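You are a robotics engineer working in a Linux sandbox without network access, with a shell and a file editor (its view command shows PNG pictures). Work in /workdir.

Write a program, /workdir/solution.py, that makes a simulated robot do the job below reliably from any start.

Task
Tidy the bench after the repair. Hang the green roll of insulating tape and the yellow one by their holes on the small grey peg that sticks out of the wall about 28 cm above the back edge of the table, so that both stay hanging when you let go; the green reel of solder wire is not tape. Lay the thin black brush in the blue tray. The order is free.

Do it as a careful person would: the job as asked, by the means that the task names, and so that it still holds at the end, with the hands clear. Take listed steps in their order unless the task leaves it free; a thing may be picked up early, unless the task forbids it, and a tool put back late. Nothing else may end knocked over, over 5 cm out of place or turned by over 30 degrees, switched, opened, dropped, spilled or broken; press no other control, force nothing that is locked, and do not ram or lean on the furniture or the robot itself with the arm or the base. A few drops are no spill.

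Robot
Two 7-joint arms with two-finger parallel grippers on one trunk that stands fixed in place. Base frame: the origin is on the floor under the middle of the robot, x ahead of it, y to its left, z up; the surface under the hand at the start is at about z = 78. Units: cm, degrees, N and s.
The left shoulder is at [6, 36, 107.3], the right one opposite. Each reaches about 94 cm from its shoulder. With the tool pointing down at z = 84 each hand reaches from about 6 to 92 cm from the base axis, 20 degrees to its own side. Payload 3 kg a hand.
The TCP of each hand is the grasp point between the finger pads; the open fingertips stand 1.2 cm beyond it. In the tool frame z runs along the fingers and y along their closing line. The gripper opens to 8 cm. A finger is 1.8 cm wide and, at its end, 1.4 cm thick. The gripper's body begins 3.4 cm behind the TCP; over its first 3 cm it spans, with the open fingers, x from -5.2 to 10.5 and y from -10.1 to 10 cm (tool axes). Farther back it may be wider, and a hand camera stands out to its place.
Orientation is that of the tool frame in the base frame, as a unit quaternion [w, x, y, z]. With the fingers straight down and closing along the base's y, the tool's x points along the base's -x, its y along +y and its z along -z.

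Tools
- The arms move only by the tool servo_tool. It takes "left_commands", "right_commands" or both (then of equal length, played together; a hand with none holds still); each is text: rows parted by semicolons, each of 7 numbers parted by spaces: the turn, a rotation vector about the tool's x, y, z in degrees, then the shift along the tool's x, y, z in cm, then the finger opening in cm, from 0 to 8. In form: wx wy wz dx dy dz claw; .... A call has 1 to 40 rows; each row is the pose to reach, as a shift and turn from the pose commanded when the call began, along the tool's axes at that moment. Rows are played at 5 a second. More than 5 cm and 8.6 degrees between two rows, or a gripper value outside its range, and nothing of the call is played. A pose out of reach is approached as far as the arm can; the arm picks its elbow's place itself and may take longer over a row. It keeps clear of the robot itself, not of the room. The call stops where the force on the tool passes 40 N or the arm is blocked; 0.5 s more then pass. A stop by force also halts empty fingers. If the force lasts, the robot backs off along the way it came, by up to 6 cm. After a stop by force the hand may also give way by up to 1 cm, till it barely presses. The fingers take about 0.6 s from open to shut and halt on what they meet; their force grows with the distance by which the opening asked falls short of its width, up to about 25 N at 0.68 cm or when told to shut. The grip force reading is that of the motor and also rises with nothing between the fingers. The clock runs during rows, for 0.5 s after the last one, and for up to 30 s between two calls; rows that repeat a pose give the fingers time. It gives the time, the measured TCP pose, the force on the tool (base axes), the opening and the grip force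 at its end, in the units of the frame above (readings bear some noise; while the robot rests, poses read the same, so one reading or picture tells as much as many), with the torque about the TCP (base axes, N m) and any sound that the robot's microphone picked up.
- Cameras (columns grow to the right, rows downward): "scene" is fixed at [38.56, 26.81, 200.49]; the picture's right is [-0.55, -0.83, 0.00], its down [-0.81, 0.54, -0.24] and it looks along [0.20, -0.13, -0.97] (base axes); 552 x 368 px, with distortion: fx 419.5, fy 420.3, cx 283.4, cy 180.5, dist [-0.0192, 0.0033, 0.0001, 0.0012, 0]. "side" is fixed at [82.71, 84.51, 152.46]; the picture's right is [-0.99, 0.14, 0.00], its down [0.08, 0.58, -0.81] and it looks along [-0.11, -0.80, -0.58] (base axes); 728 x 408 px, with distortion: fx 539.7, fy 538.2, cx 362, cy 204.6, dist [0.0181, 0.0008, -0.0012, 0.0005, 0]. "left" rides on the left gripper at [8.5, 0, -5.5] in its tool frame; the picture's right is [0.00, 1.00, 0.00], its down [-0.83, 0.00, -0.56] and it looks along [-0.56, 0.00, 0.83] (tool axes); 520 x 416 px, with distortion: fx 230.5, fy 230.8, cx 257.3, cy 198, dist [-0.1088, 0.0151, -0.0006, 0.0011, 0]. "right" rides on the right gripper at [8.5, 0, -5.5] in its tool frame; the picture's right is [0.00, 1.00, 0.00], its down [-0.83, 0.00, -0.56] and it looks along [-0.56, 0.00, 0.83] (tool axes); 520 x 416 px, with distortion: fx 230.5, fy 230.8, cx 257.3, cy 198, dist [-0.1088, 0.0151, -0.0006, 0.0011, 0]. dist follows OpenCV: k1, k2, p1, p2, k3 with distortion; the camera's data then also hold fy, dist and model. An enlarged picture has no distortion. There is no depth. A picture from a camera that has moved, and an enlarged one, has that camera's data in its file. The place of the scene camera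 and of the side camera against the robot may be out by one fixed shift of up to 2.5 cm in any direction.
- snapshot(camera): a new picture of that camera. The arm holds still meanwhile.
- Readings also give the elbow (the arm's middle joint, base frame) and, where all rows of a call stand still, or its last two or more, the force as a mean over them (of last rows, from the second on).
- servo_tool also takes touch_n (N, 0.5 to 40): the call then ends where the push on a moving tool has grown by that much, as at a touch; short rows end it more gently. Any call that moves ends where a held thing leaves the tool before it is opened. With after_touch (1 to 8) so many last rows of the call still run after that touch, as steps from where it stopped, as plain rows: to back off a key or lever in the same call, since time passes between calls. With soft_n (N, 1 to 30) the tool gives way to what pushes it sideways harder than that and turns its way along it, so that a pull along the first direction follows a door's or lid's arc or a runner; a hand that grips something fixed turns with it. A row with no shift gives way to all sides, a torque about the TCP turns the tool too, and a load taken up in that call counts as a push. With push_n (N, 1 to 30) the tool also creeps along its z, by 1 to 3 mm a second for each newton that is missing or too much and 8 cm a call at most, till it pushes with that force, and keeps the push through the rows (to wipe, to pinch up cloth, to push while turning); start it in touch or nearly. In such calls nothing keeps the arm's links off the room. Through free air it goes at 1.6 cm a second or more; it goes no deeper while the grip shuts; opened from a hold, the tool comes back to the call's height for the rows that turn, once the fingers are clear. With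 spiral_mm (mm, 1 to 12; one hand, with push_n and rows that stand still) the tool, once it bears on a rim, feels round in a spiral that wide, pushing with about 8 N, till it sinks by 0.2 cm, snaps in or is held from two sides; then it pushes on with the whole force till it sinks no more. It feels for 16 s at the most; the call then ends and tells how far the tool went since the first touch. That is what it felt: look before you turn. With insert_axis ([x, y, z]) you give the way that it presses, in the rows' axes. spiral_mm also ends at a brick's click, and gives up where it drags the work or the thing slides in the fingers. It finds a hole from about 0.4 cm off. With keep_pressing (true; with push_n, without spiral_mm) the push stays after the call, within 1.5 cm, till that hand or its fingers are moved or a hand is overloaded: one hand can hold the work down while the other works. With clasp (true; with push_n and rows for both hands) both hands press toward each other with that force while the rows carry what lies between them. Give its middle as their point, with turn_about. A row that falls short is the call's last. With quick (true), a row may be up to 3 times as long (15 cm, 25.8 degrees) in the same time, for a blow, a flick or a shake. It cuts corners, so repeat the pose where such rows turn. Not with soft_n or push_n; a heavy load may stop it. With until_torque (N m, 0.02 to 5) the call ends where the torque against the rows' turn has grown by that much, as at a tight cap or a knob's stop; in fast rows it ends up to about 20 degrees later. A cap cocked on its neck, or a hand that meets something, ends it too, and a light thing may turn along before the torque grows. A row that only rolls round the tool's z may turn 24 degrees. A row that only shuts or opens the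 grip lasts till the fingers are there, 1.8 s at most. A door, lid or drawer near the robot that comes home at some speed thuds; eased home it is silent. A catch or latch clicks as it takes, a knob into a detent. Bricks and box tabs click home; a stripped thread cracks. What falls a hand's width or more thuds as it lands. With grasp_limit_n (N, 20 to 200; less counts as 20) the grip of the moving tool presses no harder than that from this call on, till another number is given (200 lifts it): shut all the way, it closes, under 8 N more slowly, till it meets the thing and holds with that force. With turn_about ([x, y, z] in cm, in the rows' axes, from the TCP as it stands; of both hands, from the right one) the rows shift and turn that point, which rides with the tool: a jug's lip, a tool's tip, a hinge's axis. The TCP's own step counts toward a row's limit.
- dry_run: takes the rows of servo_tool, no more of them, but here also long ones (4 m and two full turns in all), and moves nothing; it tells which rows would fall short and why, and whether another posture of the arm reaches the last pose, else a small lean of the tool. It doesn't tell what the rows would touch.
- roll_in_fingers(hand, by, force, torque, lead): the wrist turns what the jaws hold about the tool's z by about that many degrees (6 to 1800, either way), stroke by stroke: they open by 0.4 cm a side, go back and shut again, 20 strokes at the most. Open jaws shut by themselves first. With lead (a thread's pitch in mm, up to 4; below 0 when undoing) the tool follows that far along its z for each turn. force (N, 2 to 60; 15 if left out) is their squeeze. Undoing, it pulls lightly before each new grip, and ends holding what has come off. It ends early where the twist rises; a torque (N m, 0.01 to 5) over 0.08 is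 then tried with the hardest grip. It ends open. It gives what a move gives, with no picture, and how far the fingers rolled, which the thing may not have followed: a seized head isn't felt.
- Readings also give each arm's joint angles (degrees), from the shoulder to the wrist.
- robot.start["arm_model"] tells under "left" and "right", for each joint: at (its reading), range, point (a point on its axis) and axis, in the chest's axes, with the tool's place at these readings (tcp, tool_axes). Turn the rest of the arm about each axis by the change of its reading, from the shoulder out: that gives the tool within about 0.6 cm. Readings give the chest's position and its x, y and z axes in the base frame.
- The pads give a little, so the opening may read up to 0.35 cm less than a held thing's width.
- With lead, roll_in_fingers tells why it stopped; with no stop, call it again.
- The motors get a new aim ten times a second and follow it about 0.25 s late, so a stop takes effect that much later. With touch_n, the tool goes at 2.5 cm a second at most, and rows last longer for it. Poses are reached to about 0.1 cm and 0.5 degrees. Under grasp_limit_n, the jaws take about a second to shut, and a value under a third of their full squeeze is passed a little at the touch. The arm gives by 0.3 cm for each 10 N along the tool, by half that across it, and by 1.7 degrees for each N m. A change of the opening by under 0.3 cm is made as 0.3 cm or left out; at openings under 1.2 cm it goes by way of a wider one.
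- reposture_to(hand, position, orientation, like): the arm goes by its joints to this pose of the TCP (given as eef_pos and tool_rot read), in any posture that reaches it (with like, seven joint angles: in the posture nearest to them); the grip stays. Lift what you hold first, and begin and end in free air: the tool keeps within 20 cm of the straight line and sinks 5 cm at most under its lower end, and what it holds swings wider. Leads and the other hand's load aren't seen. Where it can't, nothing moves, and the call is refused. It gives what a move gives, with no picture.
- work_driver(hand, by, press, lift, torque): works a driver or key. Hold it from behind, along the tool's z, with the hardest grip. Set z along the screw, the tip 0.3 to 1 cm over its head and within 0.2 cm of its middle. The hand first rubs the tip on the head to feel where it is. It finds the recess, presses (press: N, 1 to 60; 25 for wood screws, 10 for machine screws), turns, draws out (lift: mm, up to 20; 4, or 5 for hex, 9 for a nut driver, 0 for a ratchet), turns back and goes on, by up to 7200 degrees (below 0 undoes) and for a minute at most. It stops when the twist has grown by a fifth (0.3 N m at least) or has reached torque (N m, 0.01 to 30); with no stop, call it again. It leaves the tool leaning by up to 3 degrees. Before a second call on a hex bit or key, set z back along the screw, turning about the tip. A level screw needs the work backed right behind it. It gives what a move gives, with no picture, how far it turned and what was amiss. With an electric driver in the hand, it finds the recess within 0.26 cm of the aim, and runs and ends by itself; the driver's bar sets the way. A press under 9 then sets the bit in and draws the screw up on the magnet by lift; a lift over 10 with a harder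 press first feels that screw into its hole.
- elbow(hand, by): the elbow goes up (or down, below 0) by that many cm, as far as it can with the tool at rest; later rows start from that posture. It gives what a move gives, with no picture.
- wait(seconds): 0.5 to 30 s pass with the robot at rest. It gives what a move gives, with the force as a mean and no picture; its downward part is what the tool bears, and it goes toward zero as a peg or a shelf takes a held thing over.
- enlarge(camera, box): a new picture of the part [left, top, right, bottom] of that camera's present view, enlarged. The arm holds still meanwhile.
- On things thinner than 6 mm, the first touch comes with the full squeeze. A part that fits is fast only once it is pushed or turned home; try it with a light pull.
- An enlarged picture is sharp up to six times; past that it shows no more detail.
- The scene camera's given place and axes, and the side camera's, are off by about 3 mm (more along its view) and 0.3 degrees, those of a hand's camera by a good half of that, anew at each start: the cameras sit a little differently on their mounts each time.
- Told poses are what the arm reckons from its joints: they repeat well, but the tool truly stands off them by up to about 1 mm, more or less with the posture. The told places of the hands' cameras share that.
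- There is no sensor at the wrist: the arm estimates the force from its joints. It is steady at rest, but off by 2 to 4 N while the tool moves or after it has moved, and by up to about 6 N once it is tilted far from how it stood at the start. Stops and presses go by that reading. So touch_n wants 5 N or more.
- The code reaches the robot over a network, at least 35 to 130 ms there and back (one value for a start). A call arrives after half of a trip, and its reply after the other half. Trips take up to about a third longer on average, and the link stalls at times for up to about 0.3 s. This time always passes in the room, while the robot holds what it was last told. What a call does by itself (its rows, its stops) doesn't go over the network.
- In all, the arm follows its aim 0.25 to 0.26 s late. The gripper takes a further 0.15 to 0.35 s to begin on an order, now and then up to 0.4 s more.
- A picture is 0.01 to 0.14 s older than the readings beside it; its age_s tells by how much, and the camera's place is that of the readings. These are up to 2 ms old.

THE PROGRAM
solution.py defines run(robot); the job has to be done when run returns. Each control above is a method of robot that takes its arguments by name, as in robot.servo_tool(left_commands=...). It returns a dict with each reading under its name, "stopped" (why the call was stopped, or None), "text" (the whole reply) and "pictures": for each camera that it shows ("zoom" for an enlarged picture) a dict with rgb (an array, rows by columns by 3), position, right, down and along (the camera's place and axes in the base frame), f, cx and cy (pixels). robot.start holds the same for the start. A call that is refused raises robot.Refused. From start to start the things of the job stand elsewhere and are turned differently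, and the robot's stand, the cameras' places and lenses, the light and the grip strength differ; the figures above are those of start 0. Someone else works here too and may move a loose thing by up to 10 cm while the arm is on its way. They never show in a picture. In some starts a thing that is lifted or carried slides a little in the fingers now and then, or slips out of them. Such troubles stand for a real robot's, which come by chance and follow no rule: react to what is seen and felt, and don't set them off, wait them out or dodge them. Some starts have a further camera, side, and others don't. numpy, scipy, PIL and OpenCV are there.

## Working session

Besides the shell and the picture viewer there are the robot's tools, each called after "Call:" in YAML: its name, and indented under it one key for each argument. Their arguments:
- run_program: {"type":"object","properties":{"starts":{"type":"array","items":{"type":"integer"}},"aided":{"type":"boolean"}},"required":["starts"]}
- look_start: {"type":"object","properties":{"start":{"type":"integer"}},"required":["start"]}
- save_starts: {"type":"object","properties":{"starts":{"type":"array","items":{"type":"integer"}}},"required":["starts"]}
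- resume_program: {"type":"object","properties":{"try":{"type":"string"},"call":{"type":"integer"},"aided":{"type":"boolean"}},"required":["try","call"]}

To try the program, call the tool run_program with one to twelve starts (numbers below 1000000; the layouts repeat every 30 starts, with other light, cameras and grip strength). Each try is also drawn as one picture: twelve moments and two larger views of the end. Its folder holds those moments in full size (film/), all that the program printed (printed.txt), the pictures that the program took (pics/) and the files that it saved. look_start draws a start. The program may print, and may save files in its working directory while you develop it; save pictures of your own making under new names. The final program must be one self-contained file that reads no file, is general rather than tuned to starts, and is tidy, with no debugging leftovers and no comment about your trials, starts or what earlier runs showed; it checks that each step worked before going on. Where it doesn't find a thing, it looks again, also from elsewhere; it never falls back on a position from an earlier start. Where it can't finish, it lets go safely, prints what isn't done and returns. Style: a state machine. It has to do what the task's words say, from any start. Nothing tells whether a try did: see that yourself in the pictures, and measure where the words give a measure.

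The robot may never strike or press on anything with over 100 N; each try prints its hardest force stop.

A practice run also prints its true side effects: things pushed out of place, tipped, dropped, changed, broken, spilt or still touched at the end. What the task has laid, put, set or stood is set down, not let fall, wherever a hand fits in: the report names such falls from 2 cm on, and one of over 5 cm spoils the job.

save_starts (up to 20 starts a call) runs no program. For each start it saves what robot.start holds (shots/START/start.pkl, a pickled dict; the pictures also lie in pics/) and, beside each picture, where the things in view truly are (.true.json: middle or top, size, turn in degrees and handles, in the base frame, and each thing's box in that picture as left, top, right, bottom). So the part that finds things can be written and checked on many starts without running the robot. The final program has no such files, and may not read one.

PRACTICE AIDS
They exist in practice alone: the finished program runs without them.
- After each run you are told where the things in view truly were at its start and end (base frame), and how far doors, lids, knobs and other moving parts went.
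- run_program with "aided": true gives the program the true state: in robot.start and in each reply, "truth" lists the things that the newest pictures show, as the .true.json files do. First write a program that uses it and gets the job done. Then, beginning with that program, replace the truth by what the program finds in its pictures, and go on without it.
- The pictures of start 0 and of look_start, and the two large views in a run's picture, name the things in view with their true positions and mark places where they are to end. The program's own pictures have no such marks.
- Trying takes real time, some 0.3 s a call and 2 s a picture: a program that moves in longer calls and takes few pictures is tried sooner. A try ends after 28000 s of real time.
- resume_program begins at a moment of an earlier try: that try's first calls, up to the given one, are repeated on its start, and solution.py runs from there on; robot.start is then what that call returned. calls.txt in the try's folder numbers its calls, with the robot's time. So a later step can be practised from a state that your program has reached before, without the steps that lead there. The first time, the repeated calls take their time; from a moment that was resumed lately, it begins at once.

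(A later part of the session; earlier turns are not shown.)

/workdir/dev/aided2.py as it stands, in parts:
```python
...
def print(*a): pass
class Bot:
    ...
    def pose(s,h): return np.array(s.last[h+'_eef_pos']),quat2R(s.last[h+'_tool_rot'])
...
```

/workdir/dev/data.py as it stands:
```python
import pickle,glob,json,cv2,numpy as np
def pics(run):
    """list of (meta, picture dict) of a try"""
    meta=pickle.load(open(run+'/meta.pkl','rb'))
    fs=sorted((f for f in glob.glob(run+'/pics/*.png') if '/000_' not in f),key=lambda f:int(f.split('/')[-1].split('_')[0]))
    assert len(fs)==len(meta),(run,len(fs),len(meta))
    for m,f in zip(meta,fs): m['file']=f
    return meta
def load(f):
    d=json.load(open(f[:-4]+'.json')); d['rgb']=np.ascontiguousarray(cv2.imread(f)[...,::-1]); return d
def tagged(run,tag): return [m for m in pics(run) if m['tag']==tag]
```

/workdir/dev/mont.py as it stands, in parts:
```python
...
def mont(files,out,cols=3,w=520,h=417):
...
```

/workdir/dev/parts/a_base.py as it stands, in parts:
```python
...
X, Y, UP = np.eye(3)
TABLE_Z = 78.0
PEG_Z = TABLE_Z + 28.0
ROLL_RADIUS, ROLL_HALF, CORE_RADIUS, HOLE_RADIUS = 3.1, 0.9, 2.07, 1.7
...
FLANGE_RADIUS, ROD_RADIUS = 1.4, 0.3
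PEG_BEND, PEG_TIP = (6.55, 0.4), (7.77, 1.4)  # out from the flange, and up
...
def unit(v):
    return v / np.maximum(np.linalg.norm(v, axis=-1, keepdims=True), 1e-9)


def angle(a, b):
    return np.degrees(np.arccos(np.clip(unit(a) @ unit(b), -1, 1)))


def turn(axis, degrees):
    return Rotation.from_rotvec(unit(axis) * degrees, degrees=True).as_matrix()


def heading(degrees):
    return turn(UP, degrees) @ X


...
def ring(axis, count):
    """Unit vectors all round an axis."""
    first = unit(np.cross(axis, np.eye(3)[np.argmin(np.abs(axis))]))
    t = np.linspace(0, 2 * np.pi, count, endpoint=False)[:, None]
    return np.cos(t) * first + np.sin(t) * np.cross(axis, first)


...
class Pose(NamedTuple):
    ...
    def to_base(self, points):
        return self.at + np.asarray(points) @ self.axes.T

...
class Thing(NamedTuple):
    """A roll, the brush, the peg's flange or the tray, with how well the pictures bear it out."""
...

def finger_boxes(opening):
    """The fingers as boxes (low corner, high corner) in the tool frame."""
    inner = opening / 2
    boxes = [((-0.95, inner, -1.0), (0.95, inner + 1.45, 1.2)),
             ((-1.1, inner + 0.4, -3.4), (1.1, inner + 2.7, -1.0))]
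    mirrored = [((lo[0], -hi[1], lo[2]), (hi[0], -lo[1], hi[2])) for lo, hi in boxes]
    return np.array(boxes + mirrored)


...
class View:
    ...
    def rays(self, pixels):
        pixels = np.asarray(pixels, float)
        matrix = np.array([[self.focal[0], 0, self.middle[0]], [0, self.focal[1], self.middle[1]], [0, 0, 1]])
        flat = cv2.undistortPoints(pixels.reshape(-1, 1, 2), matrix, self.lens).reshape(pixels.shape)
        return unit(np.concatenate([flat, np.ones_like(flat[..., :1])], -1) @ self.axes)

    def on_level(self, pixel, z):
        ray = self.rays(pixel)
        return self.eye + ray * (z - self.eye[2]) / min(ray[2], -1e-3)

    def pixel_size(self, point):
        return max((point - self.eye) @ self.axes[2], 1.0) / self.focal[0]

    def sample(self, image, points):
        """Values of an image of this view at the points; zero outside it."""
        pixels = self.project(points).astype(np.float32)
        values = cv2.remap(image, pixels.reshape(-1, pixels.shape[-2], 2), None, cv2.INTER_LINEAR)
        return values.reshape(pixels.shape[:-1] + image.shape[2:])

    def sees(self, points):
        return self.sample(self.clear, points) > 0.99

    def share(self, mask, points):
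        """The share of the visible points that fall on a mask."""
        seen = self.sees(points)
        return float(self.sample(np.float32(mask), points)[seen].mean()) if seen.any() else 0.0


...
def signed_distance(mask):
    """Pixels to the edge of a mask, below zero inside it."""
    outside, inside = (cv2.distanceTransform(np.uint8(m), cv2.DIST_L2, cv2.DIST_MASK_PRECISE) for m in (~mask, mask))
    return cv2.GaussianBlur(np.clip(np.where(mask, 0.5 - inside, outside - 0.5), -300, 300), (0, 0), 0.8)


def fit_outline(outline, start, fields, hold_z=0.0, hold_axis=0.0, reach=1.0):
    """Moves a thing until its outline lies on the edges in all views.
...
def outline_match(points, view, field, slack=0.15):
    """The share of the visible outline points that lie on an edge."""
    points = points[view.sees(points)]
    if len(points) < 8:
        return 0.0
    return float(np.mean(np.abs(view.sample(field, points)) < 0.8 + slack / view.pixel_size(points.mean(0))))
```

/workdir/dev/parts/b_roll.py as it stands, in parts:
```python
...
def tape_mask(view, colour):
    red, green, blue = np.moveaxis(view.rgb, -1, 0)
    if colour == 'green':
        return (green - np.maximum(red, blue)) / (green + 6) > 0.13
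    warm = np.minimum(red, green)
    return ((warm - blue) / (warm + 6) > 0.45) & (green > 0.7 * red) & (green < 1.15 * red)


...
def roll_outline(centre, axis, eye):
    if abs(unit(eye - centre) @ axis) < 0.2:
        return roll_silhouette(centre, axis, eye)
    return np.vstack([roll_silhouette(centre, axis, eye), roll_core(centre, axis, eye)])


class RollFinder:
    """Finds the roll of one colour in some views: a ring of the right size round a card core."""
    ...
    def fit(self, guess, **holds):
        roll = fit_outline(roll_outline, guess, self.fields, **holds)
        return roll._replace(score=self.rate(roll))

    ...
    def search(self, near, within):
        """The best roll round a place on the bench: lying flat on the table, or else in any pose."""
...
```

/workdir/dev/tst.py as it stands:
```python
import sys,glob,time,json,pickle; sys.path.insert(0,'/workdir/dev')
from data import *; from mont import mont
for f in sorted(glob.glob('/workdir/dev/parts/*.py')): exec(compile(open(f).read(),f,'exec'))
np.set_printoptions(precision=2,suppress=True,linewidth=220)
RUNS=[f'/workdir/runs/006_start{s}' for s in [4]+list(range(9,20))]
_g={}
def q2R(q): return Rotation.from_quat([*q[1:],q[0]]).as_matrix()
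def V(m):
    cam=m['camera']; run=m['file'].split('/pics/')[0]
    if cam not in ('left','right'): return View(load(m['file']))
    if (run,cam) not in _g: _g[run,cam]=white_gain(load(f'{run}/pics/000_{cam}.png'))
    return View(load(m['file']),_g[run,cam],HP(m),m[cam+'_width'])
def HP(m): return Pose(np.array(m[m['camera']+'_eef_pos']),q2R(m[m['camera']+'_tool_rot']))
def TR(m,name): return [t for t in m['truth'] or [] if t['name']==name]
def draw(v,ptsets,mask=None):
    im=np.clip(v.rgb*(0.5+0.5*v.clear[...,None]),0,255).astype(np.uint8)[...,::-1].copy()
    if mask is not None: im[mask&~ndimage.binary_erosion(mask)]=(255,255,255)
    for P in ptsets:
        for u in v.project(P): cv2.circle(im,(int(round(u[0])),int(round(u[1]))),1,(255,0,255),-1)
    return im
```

View /workdir/view/m.png

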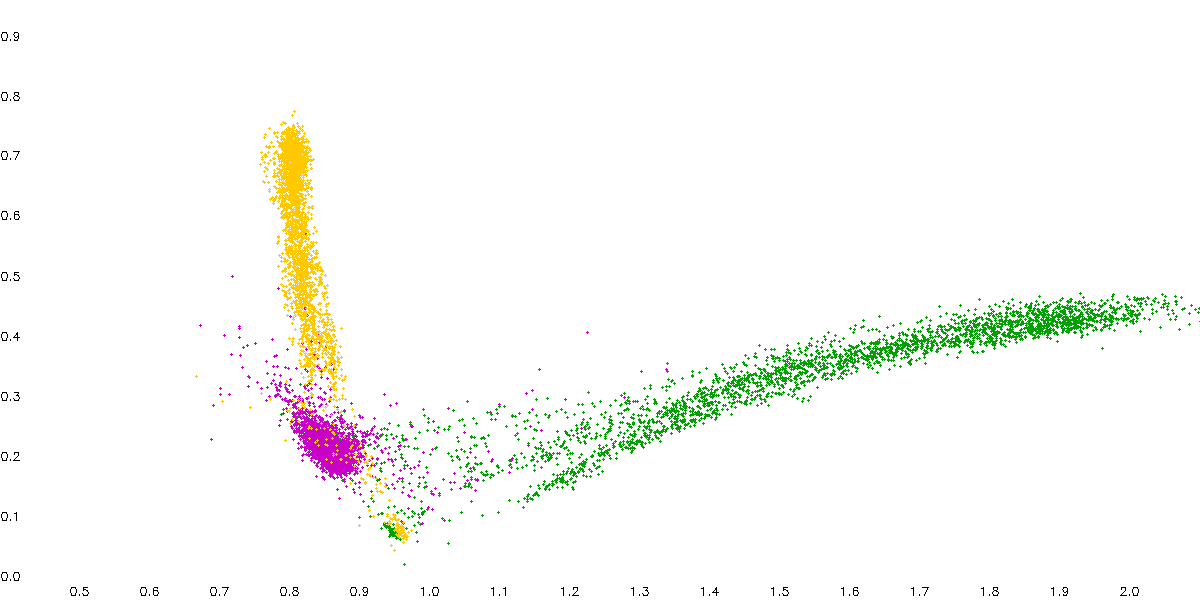

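```bash
cd /workdir && sed -i 's|/ (green + 6) > 0.13|/ (green + 6) > 0.08|; s|return ((warm - blue) / (warm + 6) > 0.45) & (green > 0.7 \* red)|return ((warm - blue) / (warm + 6) > 0.35) \& (green > 0.75 * red)|' dev/parts/b_roll.py && cat > /tmp/a.py <<'E'
exec(open('/workdir/dev/tst.py').read())
ims=[]
for run in RUNS:
    M=pics(run); out=[]
    for tag in ('rolls','lifted','pre','threaded','hung'):
        L=[m for m in M if m['tag']==tag]
        for k,m in enumerate(L[-2:] if tag!='rolls' else L[:1]*2):
            v=V(m); H=HP(m); col=('green','yellow')[k]
            F=RollFinder([v],col); pg=np.array(TR(m,'tape peg')[0]['top'])
            g=Thing(H.to_base([0,0,.7]),H.axes[:,2]) if tag in('pre','threaded','lifted') else Thing(np.array([100.5,pg[1],104.9]),X)
            r=F.fit(g) if tag!='rolls' else F.fit(F.search(np.array([68,20,79.]),50))
            e=min(np.linalg.norm(r.centre-t['centre']) for t in TR(m,'insulating tape'))
            out.append(f'{r.score:.2f} {e:.2f}/{angle(r.axis,g.axis if tag!="rolls" else UP):2.0f}')
            if run[-2:] in('12','14') and tag in('pre','threaded'): ims.append(draw(v,[roll_outline(r.centre,r.axis,v.eye)],F.masks[0]))
    print(run[-7:],' | '.join(out))
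mont(ims,'/workdir/view/m.png',4,480,384)
E
time python3 /tmp/a.py
```

```text
_start4 1.00 0.30/ 1 | 0.96 0.18/ 6 | 1.00 0.15/ 0 | 1.00 0.20/ 1 | 1.00 0.16/ 1 | 0.99 0.18/ 1 | 0.94 0.19/ 1 | 0.90 0.29/ 2 | 0.90 0.20/ 4 | 0.91 0.25/ 6
_start9 1.00 0.42/ 2 | 0.85 0.67/ 5 | 1.00 0.46/ 0 | 1.00 0.43/ 1 | 0.89 0.33/ 1 | 0.98 0.36/ 1 | 0.82 0.32/ 1 | 0.93 0.60/ 2 | 0.92 0.33/ 5 | 0.91 0.51/ 5
start10 1.00 0.38/ 2 | 1.00 0.58/ 3 | 1.00 0.35/ 0 | 0.90 0.35/ 1 | 1.00 0.37/ 1 | 0.99 0.30/ 1 | 0.94 0.27/ 1 | 0.94 0.32/ 2 | 0.95 0.25/ 5 | 0.92 0.37/ 4
start11 1.00 0.70/ 2 | 1.00 0.80/ 5 | 1.00 0.14/ 1 | 0.93 0.26/ 2 | 1.00 0.24/ 1 | 0.94 0.20/ 2 | 0.95 0.31/ 1 | 0.95 0.35/ 2 | 0.93 0.24/ 4 | 0.93 0.33/ 4
start12 1.00 0.33/ 3 | 1.00 0.59/ 3 | 1.00 0.34/ 1 | 0.98 0.41/ 1 | 1.00 0.34/ 1 | 0.83 0.31/ 1 | 0.91 0.34/ 1 | 0.73 0.48/ 2 | 0.94 0.36/ 4 | 0.93 0.38/ 4
start13 1.00 0.23/ 1 | 0.97 0.38/ 5 | 1.00 0.14/ 0 | 1.00 0.11/ 1 | 1.00 0.14/ 1 | 0.97 0.12/ 2 | 0.93 0.15/ 1 | 0.89 0.22/ 2 | 0.92 0.14/ 6 | 0.85 0.28/ 5
start14 1.00 0.12/ 2 | 1.00 0.27/ 7 | 1.00 0.13/ 0 | 1.00 0.14/ 2 | 0.88 0.17/ 1 | 0.94 0.13/ 2 | 0.78 0.15/ 1 | 0.86 0.26/ 2 | 0.95 0.08/ 7 | 0.91 0.22/ 5
start15 0.99 0.70/ 2 | 1.00 0.88/ 2 | 1.00 0.29/ 1 | 0.82 0.26/ 2 | 1.00 0.38/ 1 | 0.98 0.48/ 1 | 0.94 0.36/ 1 | 0.92 0.33/ 1 | 0.91 0.41/ 4 | 0.92 0.41/ 5
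start16 0.99 0.25/ 2 | 1.00 0.31/ 7 | 1.00 0.26/ 1 | 1.00 0.31/ 2 | 1.00 0.25/ 1 | 0.89 0.24/ 1 | 0.94 0.31/ 1 | 0.78 0.41/ 2 | 0.93 0.24/ 4 | 0.89 0.25/ 5
start17 1.00 0.20/ 2 | 0.97 0.15/ 6 | 1.00 0.16/ 1 | 1.00 0.16/ 2 | 1.00 0.09/ 1 | 0.98 0.09/ 2 | 0.92 0.12/ 1 | 0.93 0.08/ 2 | 0.93 0.13/ 5 | 0.89 0.13/ 4
start18 1.00 0.37/ 2 | 1.00 0.39/ 3 | 1.00 0.45/ 0 | 0.69 0.45/ 1 | 1.00 0.45/ 1 | 1.00 0.42/ 2 | 0.93 0.42/ 1 | 0.95 0.49/ 2 | 0.92 0.41/ 4 | 0.93 0.46/ 3
start19 1.00 0.35/ 3 | 0.89 0.54/ 7 | 1.00 0.43/ 1 | 1.00 0.47/ 2 | 1.00 0.39/ 1 | 0.97 0.41/ 2 | 0.94 0.39/ 1 | 0.95 0.46/ 2 | 0.92 0.47/ 4 | 0.92 0.48/ 5
real	0m15.379s
user	0m15.372s
sys	0m0.491s
```

View /workdir/view/m.png

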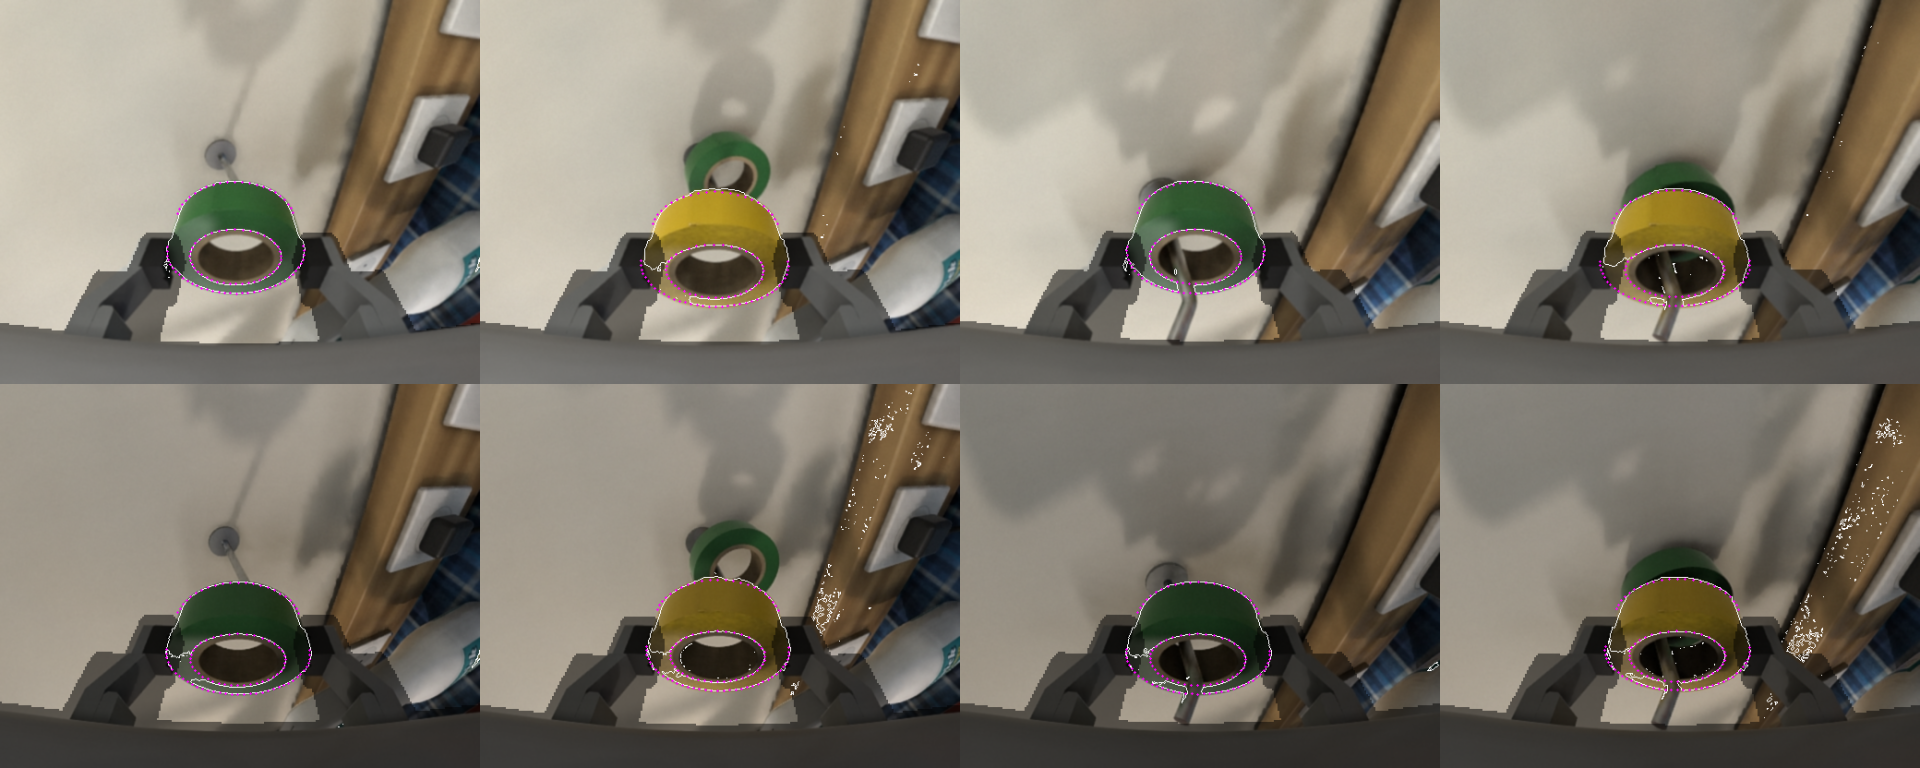

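```bash
cd /workdir && cat > dev/parts/b_roll.py <<'E'


# ---------------------------------------------------------------- the rolls

def tape_masks(view, colour):
    """A strict mask of the tape's colour, and a loose one for where its gloss pales it."""
    red, green, blue = np.moveaxis(view.rgb, -1, 0)
    if colour == 'green':
        depth = (green - np.maximum(red, blue)) / (green + 6)
        return depth > 0.14, depth > 0.06
    depth = (np.minimum(red, green) - blue) / (np.minimum(red, green) + 6) * (green < 1.15 * red)
    return (depth > 0.46) & (green > 0.7 * red), (depth > 0.34) & (green > 0.75 * red)


def near_face(centre, axis, eye):
    """The middle of the roll's face that is turned to the eye."""
    return centre + ROLL_HALF * axis * np.sign((eye - centre) @ axis + 1e-9)


def roll_silhouette(centre, axis, eye):
    out = ring(axis, 60)
    wall_seen = out @ (eye - centre) > ROLL_RADIUS
    rims = []
    for side in (axis, -axis):
        face_seen = side @ (eye - centre) > ROLL_HALF
        rims.append(centre + ROLL_HALF * side + ROLL_RADIUS * out[wall_seen != face_seen])
    return np.vstack(rims)


def roll_core(centre, axis, eye):
    return near_face(centre, axis, eye) + CORE_RADIUS * ring(axis, 40)


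def roll_outline(centre, axis, eye):
    if abs(unit(eye - centre) @ axis) < 0.2:
        return roll_silhouette(centre, axis, eye)
    return np.vstack([roll_silhouette(centre, axis, eye), roll_core(centre, axis, eye)])


class RollFinder:
    """Finds the roll of one colour in some views: a ring of the right size round a card core."""

    def __init__(self, views, colour):
        self.views = views
        self.mask_sets = list(zip(*(tape_masks(view, colour) for view in views)))
        self.field_sets = [[(view, signed_distance(mask)) for view, mask in zip(views, masks)]
                           for masks in self.mask_sets]

    @staticmethod
    def _rate(roll, fields):
        """From 0 to 1: how well the views that face the roll show its rim, tape and core."""
        marks, weights = [], []
        for view, field in fields:
            shape = roll.centre, roll.axis, view.eye
            facing = abs(unit(view.eye - roll.centre) @ roll.axis)
            face, out = near_face(*shape), ring(roll.axis, 40)
            seen = view.sees(face + ROLL_RADIUS * out).mean()
            if facing < 0.2 or seen < 0.4:
                continue
            red, _, blue = np.moveaxis(view.rgb, -1, 0)
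            tape = view.share(field < 0, face + (ROLL_RADIUS + CORE_RADIUS) / 2 * out)
            hollow = view.share(field > 0, face + 0.8 * HOLE_RADIUS * out)
            card = view.share(red > 1.1 * blue, face + (CORE_RADIUS + HOLE_RADIUS) / 2 * out)
            rim = outline_match(roll_silhouette(*shape), view, field)
            core = outline_match(roll_core(*shape), view, field)
            marks.append(np.sqrt(rim * core * tape * hollow) * (0.6 + 0.4 * card))
            weights.append(facing * seen)
        return float(np.average(marks, weights=weights)) if marks else 0.0

    def fit(self, guess, **options):
        fits = []
        for fields, handicap in zip(self.field_sets, (1.0, 0.93)):
            roll = fit_outline(roll_outline, guess, fields, **options)
            fits.append(roll._replace(score=handicap * self._rate(roll, fields)))
            if fits[0].score > 0.9:
                break
        return best_of(fits)

    def _patches(self, near, within):
        """Where the patches of the colour, and the holes in them, would lie at the height of `near`."""
        places = []
        for view, mask in zip(self.views[:2], self.mask_sets[0]):
            count, labels, stats, middles = cv2.connectedComponentsWithStats(np.uint8(mask & (view.clear > 0)))
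            for label in np.flatnonzero(stats[1:, cv2.CC_STAT_AREA] >= 30) + 1:
                holes, count = ndimage.label(ndimage.binary_fill_holes(labels == label) & ~mask)
                hole_middles = [np.argwhere(holes == hole).mean(0)[::-1] for hole in range(1, min(count, 4) + 1)]
                for pixel in [middles[label], *hole_middles]:
                    place = view.on_level(pixel, near[2])
                    large = stats[label, cv2.CC_STAT_AREA] * view.pixel_size(place) ** 2 > 4
                    new = all(np.linalg.norm(place - other) > 1.2 for other in places)
                    if large and new and np.linalg.norm(place - near) < within:
                        places.append((place))
        return places

    def search(self, near, within):
        """The best roll round a place on the bench: lying flat on the table, or else in any pose."""
        places = self._patches(np.array([near[0], near[1], TABLE_Z + 1.5]), within)
        best = best_of(self.fit(Thing(np.array([*place[:2], TABLE_Z + ROLL_HALF]), UP), hold_z=1e3, hold_axis=1e4)
                       for place in places)
        if best.score > 0.85:
            return best
        eye = self.views[0].eye
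        for place, (height, tilt, turns) in itertools.product(places, ((2.5, 0, 1), (6, 0, 1), (2, 30, 3), (3.1, 75, 6))):
            centre = eye + (place - eye) * (TABLE_Z + height - eye[2]) / (place[2] - eye[2])
            for yaw in np.arange(turns) * 360 / turns:
                roll = self.fit(Thing(centre, turn(heading(yaw), tilt) @ UP), reach=1.5)
                if roll.score > best.score + 0.03 and roll.centre[2] > TABLE_Z:
                    best = roll
        return best._replace(axis=best.axis * np.sign(best.axis[2] + 1e-9))
E
sed -i 's/places.append((place))/places.append(place)/' dev/parts/b_roll.py
python3 - <<'E'
p='/workdir/dev/parts/a_base.py'; s=open(p).read()
s=s.replace('''def finger_boxes(opening):''','''def best_of(things):
    return max(things, key=lambda thing: thing.score, default=Thing(np.zeros(3), UP))


def finger_boxes(opening):''')
open(p,'w').write(s)
E
cat > dev/parts/c_peg.py <<'E'


# ---------------------------------------------------------------- the peg

def wall_spots(view):
    """Rays to the small dark spots that stand alone on a plain, pale ground, each with its contrast."""
    shade = np.log(cv2.GaussianBlur(view.rgb[..., 0], (0, 0), 2.5) + 5)
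    around = np.stack([np.roll(shade, np.round(19 * out[:2]).astype(int), (0, 1)) for out in ring(UP, 16)])
    low, high = np.percentile(around, [20, 85], axis=0)
    contrast = low - shade
    grey = cv2.medianBlur(np.uint8(np.clip(view.rgb, 0, 255)), 31).astype(float)
    plain = (high - low < 0.1 + 0.5 * contrast) & (grey.min(-1) > 0.65 * grey.max(-1))
    peaks = (contrast == ndimage.maximum_filter(contrast, 21)) & (contrast > 0.06) & plain & (view.clear > 0)
    return [(view.rays([u, v]), contrast[v, u]) for v, u in np.argwhere(peaks)]


def peg_guesses(views):
    """Spots at about the peg's height on which two views agree, the likeliest first."""
    guesses = []
    for (one, spots), (other, more) in itertools.combinations([(view, wall_spots(view)) for view in views], 2):
        for (a, a_contrast), (b, b_contrast) in itertools.product(spots, more):
            lengths = np.linalg.lstsq(np.stack([a, -b], 1), other.eye - one.eye, rcond=None)[0]
            p, q = one.eye + lengths[0] * a, other.eye + lengths[1] * b
            gap, off = np.linalg.norm(p - q), abs(p[2] - PEG_Z)
            if gap < 0.9 and off < 5 and 15 < lengths.min() and lengths.max() < 70 and angle(a, b) > 8:
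                guesses.append(Thing((p + q) / 2, -X, min(a_contrast, b_contrast) / (1 + gap + off / 2)))
    return sorted(guesses, key=lambda guess: -guess.score)


def peg_point(peg, out, up):
    return peg.centre + out * peg.axis + up * UP


def rod_sides(a, b, radius, eye, count):
    """Points along both edges of a round rod from a to b, as the eye sees it."""
    line = np.linspace(a, b, count)
    aside = unit(np.cross(b - a, eye - line)) * np.reshape(radius, (-1, 1))
    return np.vstack([line + aside, line - aside])


def peg_rod(centre, axis, eye):
    peg = Thing(centre, axis)
    root, bend, tip = peg_point(peg, 1.0, 0.06), peg_point(peg, *PEG_BEND), peg_point(peg, *PEG_TIP)
    return np.vstack([rod_sides(root, bend, ROD_RADIUS, eye, 12), rod_sides(bend, tip, ROD_RADIUS, eye, 7),
                      tip + ROD_RADIUS * ring(tip - bend, 8)])


def peg_outline(centre, axis, eye):
    return np.vstack([centre + FLANGE_RADIUS * ring(axis, 36), peg_rod(centre, axis, eye)])


def edge_distance(view):
    """Pixels to the nearest sharp edge; soft shadows have none."""
    shade = cv2.GaussianBlur(np.log(view.rgb + 5), (0, 0), 1.5)
    dx, dy = (np.int16(np.clip(cv2.Sobel(shade, cv2.CV_32F, *d) * 1250, -3e4, 3e4)) for d in ((1, 0), (0, 1)))
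    edges = cv2.Canny(dx, dy, 70, 160, L2gradient=True)
    return np.minimum(cv2.distanceTransform(255 - edges, cv2.DIST_L2, cv2.DIST_MASK_PRECISE), 300)


def fit_peg(views, guess):
    """The peg's flange and direction, from enlarged views round a guess that may be 2 cm off."""
    fields = [(view, edge_distance(view)) for view in views]
    shifts = np.array(list(itertools.product(np.arange(-2.5, 2.6, 0.25), *[np.arange(-1.5, 1.6, 0.25)] * 2)))
    cost = np.zeros(len(shifts))
    for view, field in fields:
        points = peg_outline(guess.centre, guess.axis, view.eye) + shifts[:, None]
        distance = np.where(view.sees(points), view.sample(field, points) * view.pixel_size(guess.centre), 1)
        cost += np.minimum(distance, 0.3).mean(1)
    start = Thing(guess.centre + shifts[np.argmin(cost)], guess.axis)
    peg = fit_outline(peg_outline, start, fields, hold_axis=3e3, reach=0.4)
    marks = [outline_match(peg_outline(peg.centre, peg.axis, view.eye), view, field, 0.08) for view, field in fields]
    return peg._replace(score=float(np.mean(marks)))
E
cat > /tmp/a.py <<'E'
exec(open('/workdir/dev/tst.py').read())
ims=[]
for run in RUNS:
    M=pics(run); G=lambda t:[m for m in M if m['tag']==t][0]
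    vs=[V(G('wall0')),V(G('wall1'))]; y=TR(G('wall0'),'tape peg')[0]['top'][1]; T=np.array([104.6,y,106.05])
    t=time.time(); gs=peg_guesses(vs); o=[f'{len(wall_spots(vs[0]))} n={len(gs)}',[(g.centre-T,round(g.score,2)) for g in gs[:2]]]
    for tags in (['peg0','peg1','peg2'],['peg1','peg2'],['peg1','peg2','peg3']):
        zs=[V(G(t)) for t in tags]; p=fit_peg(zs,gs[0]); o+=['|',peg_point(p,*PEG_TIP)-[96.83,y,107.45],f'{angle(p.axis,-X):.1f} {p.score:.2f}']
    print(run[-7:],*o,f'{time.time()-t:.1f}s')
    if run[-2:] in('12','14','t9'):
        ims+= [draw(v,[peg_outline(p.centre,p.axis,v.eye)],edge_distance(v)<.5) for v in zs+[V(G('peg0'))]]
mont(ims,'/workdir/view/m.png',4,480,384)
E
time python3 /tmp/a.py
```

```text
_start4 16 n=7 [(array([-18.94,   9.2 ,  -1.57]), np.float64(0.55)), (array([ 2.21, -0.07, -0.91]), np.float64(0.3))] | [-21.44   7.7   -3.07] 0.0 0.00 | [-21.44   7.7   -3.07] 0.0 0.00 | [-21.44   7.7   -3.07] 0.0 0.00 1.7s
_start9 18 n=8 [(array([ 0.62, -0.09, -0.33]), np.float64(0.51)), (array([-22.42,  -4.25,  -4.13]), np.float64(0.26))] | [-0.32 -0.17  0.12] 0.3 0.93 | [-0.53 -0.34  0.21] 0.6 0.94 | [-0.01  0.04  0.01] 0.6 0.91 1.6s
start10 13 n=4 [(array([-18.2 ,  12.32,  -2.22]), np.float64(0.33)), (array([ 0.51,  0.07, -0.07]), np.float64(0.32))] | [-20.7   10.82  -3.72] 0.0 0.00 | [-20.7   10.82  -3.72] 0.0 0.00 | [-20.7   10.82  -3.72] 0.0 0.00 1.5s
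start11 14 n=4 [(array([ 0.11, -0.19, -0.26]), np.float64(0.43)), (array([-18.03,  12.03,  -2.34]), np.float64(0.32))] | [-0.04 -0.2   0.16] 0.2 0.95 | [0.36 0.13 0.02] 1.0 0.93 | [ 0.24 -0.05  0.06] 0.2 0.95 1.6s
start12 10 n=6 [(array([ 0.67, -0.06, -0.55]), np.float64(0.39)), (array([-18.95,  11.71,  -2.  ]), np.float64(0.35))] | [-0.27 -0.33  0.28] 0.1 0.91 | [-0.18 -0.22  0.26] 0.5 0.91 | [0.58 0.11 0.05] 0.1 0.84 1.7s
start13 15 n=4 [(array([ 1.27, -0.39, -0.41]), np.float64(0.4)), (array([-12.52,  16.67,  -1.81]), np.float64(0.35))] | [ 0.32  0.11 -0.22] 1.0 0.93 | [ 0.09 -0.05 -0.13] 0.9 0.94 | [-0.01 -0.15 -0.08] 0.5 0.95 1.6s
start14 19 n=10 [(array([-18.88,   9.63,  -1.48]), np.float64(0.59)), (array([ 1.25,  0.  , -0.46]), np.float64(0.52))] | [-21.38   8.13  -2.98] 0.0 0.00 | [-21.38   8.13  -2.98] 0.0 0.00 | [-21.38   8.13  -2.98] 0.0 0.00 1.6s
start15 16 n=8 [(array([-12.57,  16.87,  -1.85]), np.float64(0.35)), (array([-17.93,  12.18,  -2.42]), np.float64(0.31))] | [-15.07  15.37  -3.35] 0.0 0.00 | [-15.07  15.37  -3.35] 0.0 0.00 | [-15.07  15.37  -3.35] 0.0 0.00 1.6s
start16 16 n=8 [(array([-0.19,  0.28, -0.29]), np.float64(0.36)), (array([-18.49,  12.02,  -2.33]), np.float64(0.32))] | [ 0.16  0.01 -0.22] 0.9 0.93 | [ 0.1  -0.01 -0.19] 1.1 0.96 | [ 0.15  0.02 -0.22] 0.9 0.95 1.6s
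start17 10 n=5 [(array([-13.1 ,  16.9 ,  -1.57]), np.float64(0.34)), (array([-22.05,  -1.95,  -4.36]), np.float64(0.31))] | [-15.6   15.4   -3.07] 0.0 0.00 | [-15.6   15.4   -3.07] 0.0 0.00 | [-15.6   15.4   -3.07] 0.0 0.00 1.5s
start18 11 n=4 [(array([-13.31,  16.76,  -1.37]), np.float64(0.35)), (array([-18.46,  12.2 ,  -2.14]), np.float64(0.35))] | [-15.81  15.26  -2.87] 0.0 0.00 | [-15.81  15.26  -2.87] 0.0 0.00 | [-15.81  15.26  -2.87] 0.0 0.00 1.5s
start19 15 n=8 [(array([-12.85,  16.87,  -1.39]), np.float64(0.42)), (array([-18.07,  12.13,  -2.21]), np.float64(0.36))] | [-15.35  15.37  -2.89] 0.0 0.00 | [-15.35  15.37  -2.89] 0.0 0.00 | [-15.35  15.37  -2.89] 0.0 0.00 1.5s
real	0m22.261s
user	0m21.083s
sys	0m1.366s
```

View /workdir/view/m.png

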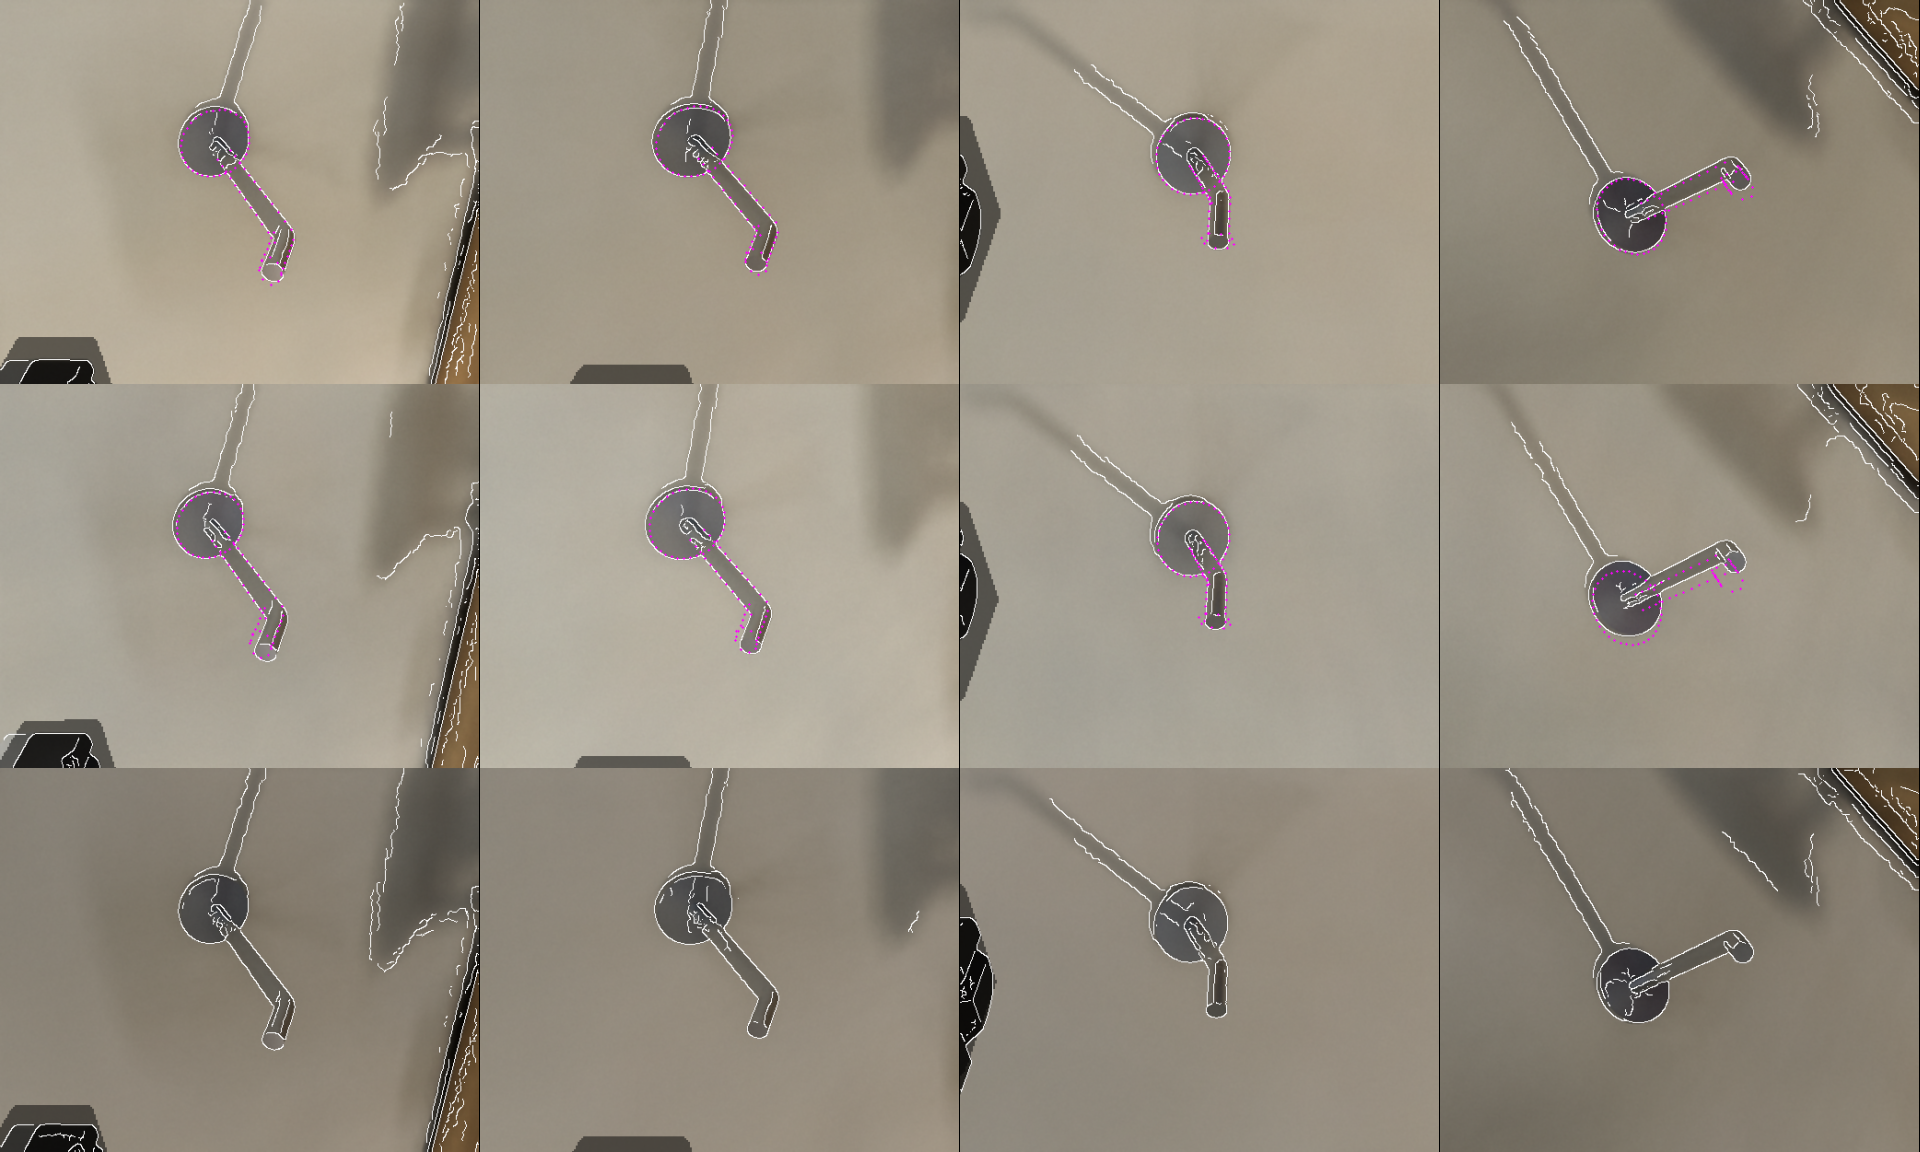

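```bash
cd /workdir && python3 - <<'E'
p='/workdir/dev/parts/c_peg.py'; s=open(p).read()
a=s.index('def wall_spots'); b=s.index('def peg_guesses')
s=s[:a]+'''def wall_spots(view):
    """Rays to the small dark spots that stand alone on plain, pale wall, each with a mark."""
    shade = np.log(cv2.GaussianBlur(view.rgb[..., 0], (0, 0), 2.5) + 5)
    around = np.stack([np.roll(shade, np.round(19 * out[:2]).astype(int), (0, 1)) for out in ring(UP, 16)])
    contrast = np.percentile(around, 25, axis=0) - shade
    peaks = (contrast == ndimage.maximum_filter(contrast, 21)) & (contrast > 0.06) & (view.clear > 0)
    spots = []
    for v, u in np.argwhere(peaks):
        window = np.s_[max(v - 40, 0):v + 41, max(u - 40, 0):u + 41]
        patch = view.rgb[window][view.clear[window] > 0] + 5
        wall = np.median(patch, axis=0)
        plain = np.mean(np.abs(np.log(patch / wall)).max(1) < 0.25)
        if plain > 0.8 and wall.min() > 0.65 * wall.max():
            spots.append((view.rays([u, v]), min(contrast[v, u], 0.3) * (plain - 0.75)))
    return spots


'''+s[b:]
s=s.replace('a_contrast','a_mark').replace('b_contrast','b_mark')
open(p,'w').write(s)
E
cat > /tmp/a.py <<'E'
exec(open('/workdir/dev/tst.py').read())
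ims=[]
for run in RUNS:
    M=pics(run); G=lambda t:[m for m in M if m['tag']==t][0]
    vs=[V(G('wall0')),V(G('wall1'))]; y=TR(G('wall0'),'tape peg')[0]['top'][1]; T=np.array([104.6,y,106.05])
    t=time.time(); gs=peg_guesses(vs); o=[f'{[np.round([s[1] for s in wall_spots(v)],3).tolist() for v in vs]} n={len(gs)}',[(g.centre-T) for g in gs[:2]]]
    for tags in (['peg0','peg1','peg2'],['peg0','peg1','peg2','peg3']):
        zs=[V(G(t)) for t in tags]; p=fit_peg(zs,gs[0]); o+=['|',peg_point(p,*PEG_TIP)-[96.83,y,107.45],f'{angle(p.axis,-X):.1f} {p.score:.2f}']
    for tag in ('threaded','pre'):
      for m in [m for m in M if m['tag']==tag]:
        v=V(m); P=rod_sides(peg_point(p,5.5,.33),peg_point(p,*PEG_BEND),.3,v.eye,6); P=np.vstack([P,rod_sides(peg_point(p,*PEG_BEND),peg_point(p,*PEG_TIP),.3,v.eye,7)])
        o.append(f'{outline_match(P,v,edge_distance(v),.1):.2f}')
        if run[-2:] in('12','14') : ims.append(draw(v,[P],edge_distance(v)<.5))
    print(run[-7:],*o,f'{time.time()-t:.1f}s')
mont(ims,'/workdir/view/m.png',4,480,384)
E
time python3 /tmp/a.py
```

```text
_start4 [[0.068, 0.029, 0.021, 0.044, 0.042], [0.065, 0.009, 0.045, 0.051, 0.042]] n=1 [array([ 1.62, -0.03, -0.7 ])] | [ 0.   -0.12  0.05] 0.3 0.95 | [-0.03 -0.2   0.06] 0.2 0.88 1.00 1.00 0.35 0.73 2.0s
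_start9 [[0.066, 0.025, 0.022, 0.038], [0.063, 0.016]] n=1 [array([ 0.08, -0.18, -0.15])] | [-0.31 -0.16  0.12] 0.3 0.93 | [-0.05  0.01 -0.01] 0.7 0.90 1.00 0.84 0.15 0.15 1.9s
start10 [[0.066, 0.015, 0.023, 0.009], [0.006, 0.067, 0.009, 0.009, 0.014, 0.026, 0.032, 0.035, 0.034]] n=1 [array([-0.02,  0.22,  0.11])] | [ 0.23  0.31 -0.21] 0.5 0.90 | [-0.01  0.12 -0.06] 0.1 0.84 0.80 0.72 0.23 0.31 1.9s
start11 [[0.067, 0.015, 0.014], [0.005, 0.068, 0.007, 0.008, 0.013, 0.022, 0.039, 0.037]] n=1 [array([ 0.11, -0.19, -0.26])] | [-0.04 -0.2   0.16] 0.2 0.95 | [ 0.19 -0.09  0.06] 0.3 0.95 1.00 1.00 0.15 0.58 2.0s
start12 [[0.066, 0.01], [0.067, 0.012, 0.032, 0.04]] n=1 [array([ 0.67, -0.06, -0.55])] | [-0.27 -0.33  0.28] 0.1 0.91 | [-0.2  -0.33  0.25] 0.3 0.76 1.00 0.96 0.12 0.23 2.0s
start13 [[0.016, 0.066, 0.017, 0.004], [0.063, 0.016, 0.014]] n=1 [array([ 1.27, -0.39, -0.41])] | [ 0.32  0.11 -0.22] 1.0 0.93 | [ 0.   -0.12 -0.06] 0.5 0.90 1.00 1.00 0.54 0.85 1.9s
start14 [[0.067, 0.02, 0.026, 0.008, 0.022, 0.031, 0.056], [0.064, 0.017, 0.011, 0.012, 0.022, 0.028, 0.02, 0.027]] n=2 [array([ 1.25,  0.  , -0.46]), array([ -0.05, -40.97,   3.78])] | [ 0.1   0.2  -0.12] 0.6 0.93 | [-0.09  0.02 -0.03] 0.1 0.95 1.00 1.00 0.23 0.08 1.9s
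start15 [[0.067, 0.031, 0.023], [0.005, 0.068, 0.013, 0.012, 0.034, 0.029, 0.042, 0.045]] n=1 [array([ 1.52, -0.12, -0.76])] | [ 0.32  0.46 -0.29] 0.7 0.96 | [ 0.08  0.27 -0.17] 0.1 0.90 1.00 1.00 0.46 0.58 1.8s
start16 [[0.066, 0.017], [0.007, 0.067, 0.008, 0.02, 0.023, 0.033, 0.033, 0.035]] n=1 [array([-0.19,  0.28, -0.29])] | [ 0.16  0.01 -0.22] 0.9 0.93 | [ 0.16 -0.   -0.22] 0.7 0.92 1.00 0.77 0.46 0.85 1.9s
start17 [[0.07], [0.009, 0.068, 0.008, 0.029, 0.018, 0.009]] n=1 [array([0.05, 0.7 , 0.07])] | [ 0.23  0.36 -0.19] 0.6 0.93 | [ 0.09  0.32 -0.11] 0.8 0.87 1.00 1.00 0.08 0.31 1.9s
start18 [[0.006, 0.067, 0.006, 0.025, 0.007], [0.006, 0.068, 0.007, 0.007, 0.021, 0.016, 0.019, 0.014]] n=2 [array([-0.97,  0.44,  0.03]), array([-5.3 , 13.85, -3.1 ])] | [ 0.04  0.05 -0.08] 0.6 0.89 | [ 0.12  0.12 -0.12] 0.8 0.88 0.88 0.85 0.08 0.35 1.9s
start19 [[0.067, 0.006, 0.031, 0.018], [0.01, 0.067, 0.013, 0.018, 0.027, 0.022, 0.026, 0.033]] n=2 [array([-0.77,  0.28,  0.4 ]), array([ -2.74, -34.64,   4.9 ])] | [0.28 0.24 0.06] 0.2 0.87 | [0.05 0.07 0.18] 0.3 0.87 0.88 0.85 0.42 0.31 1.9s
real	0m25.787s
user	0m25.099s
sys	0m1.101s
```

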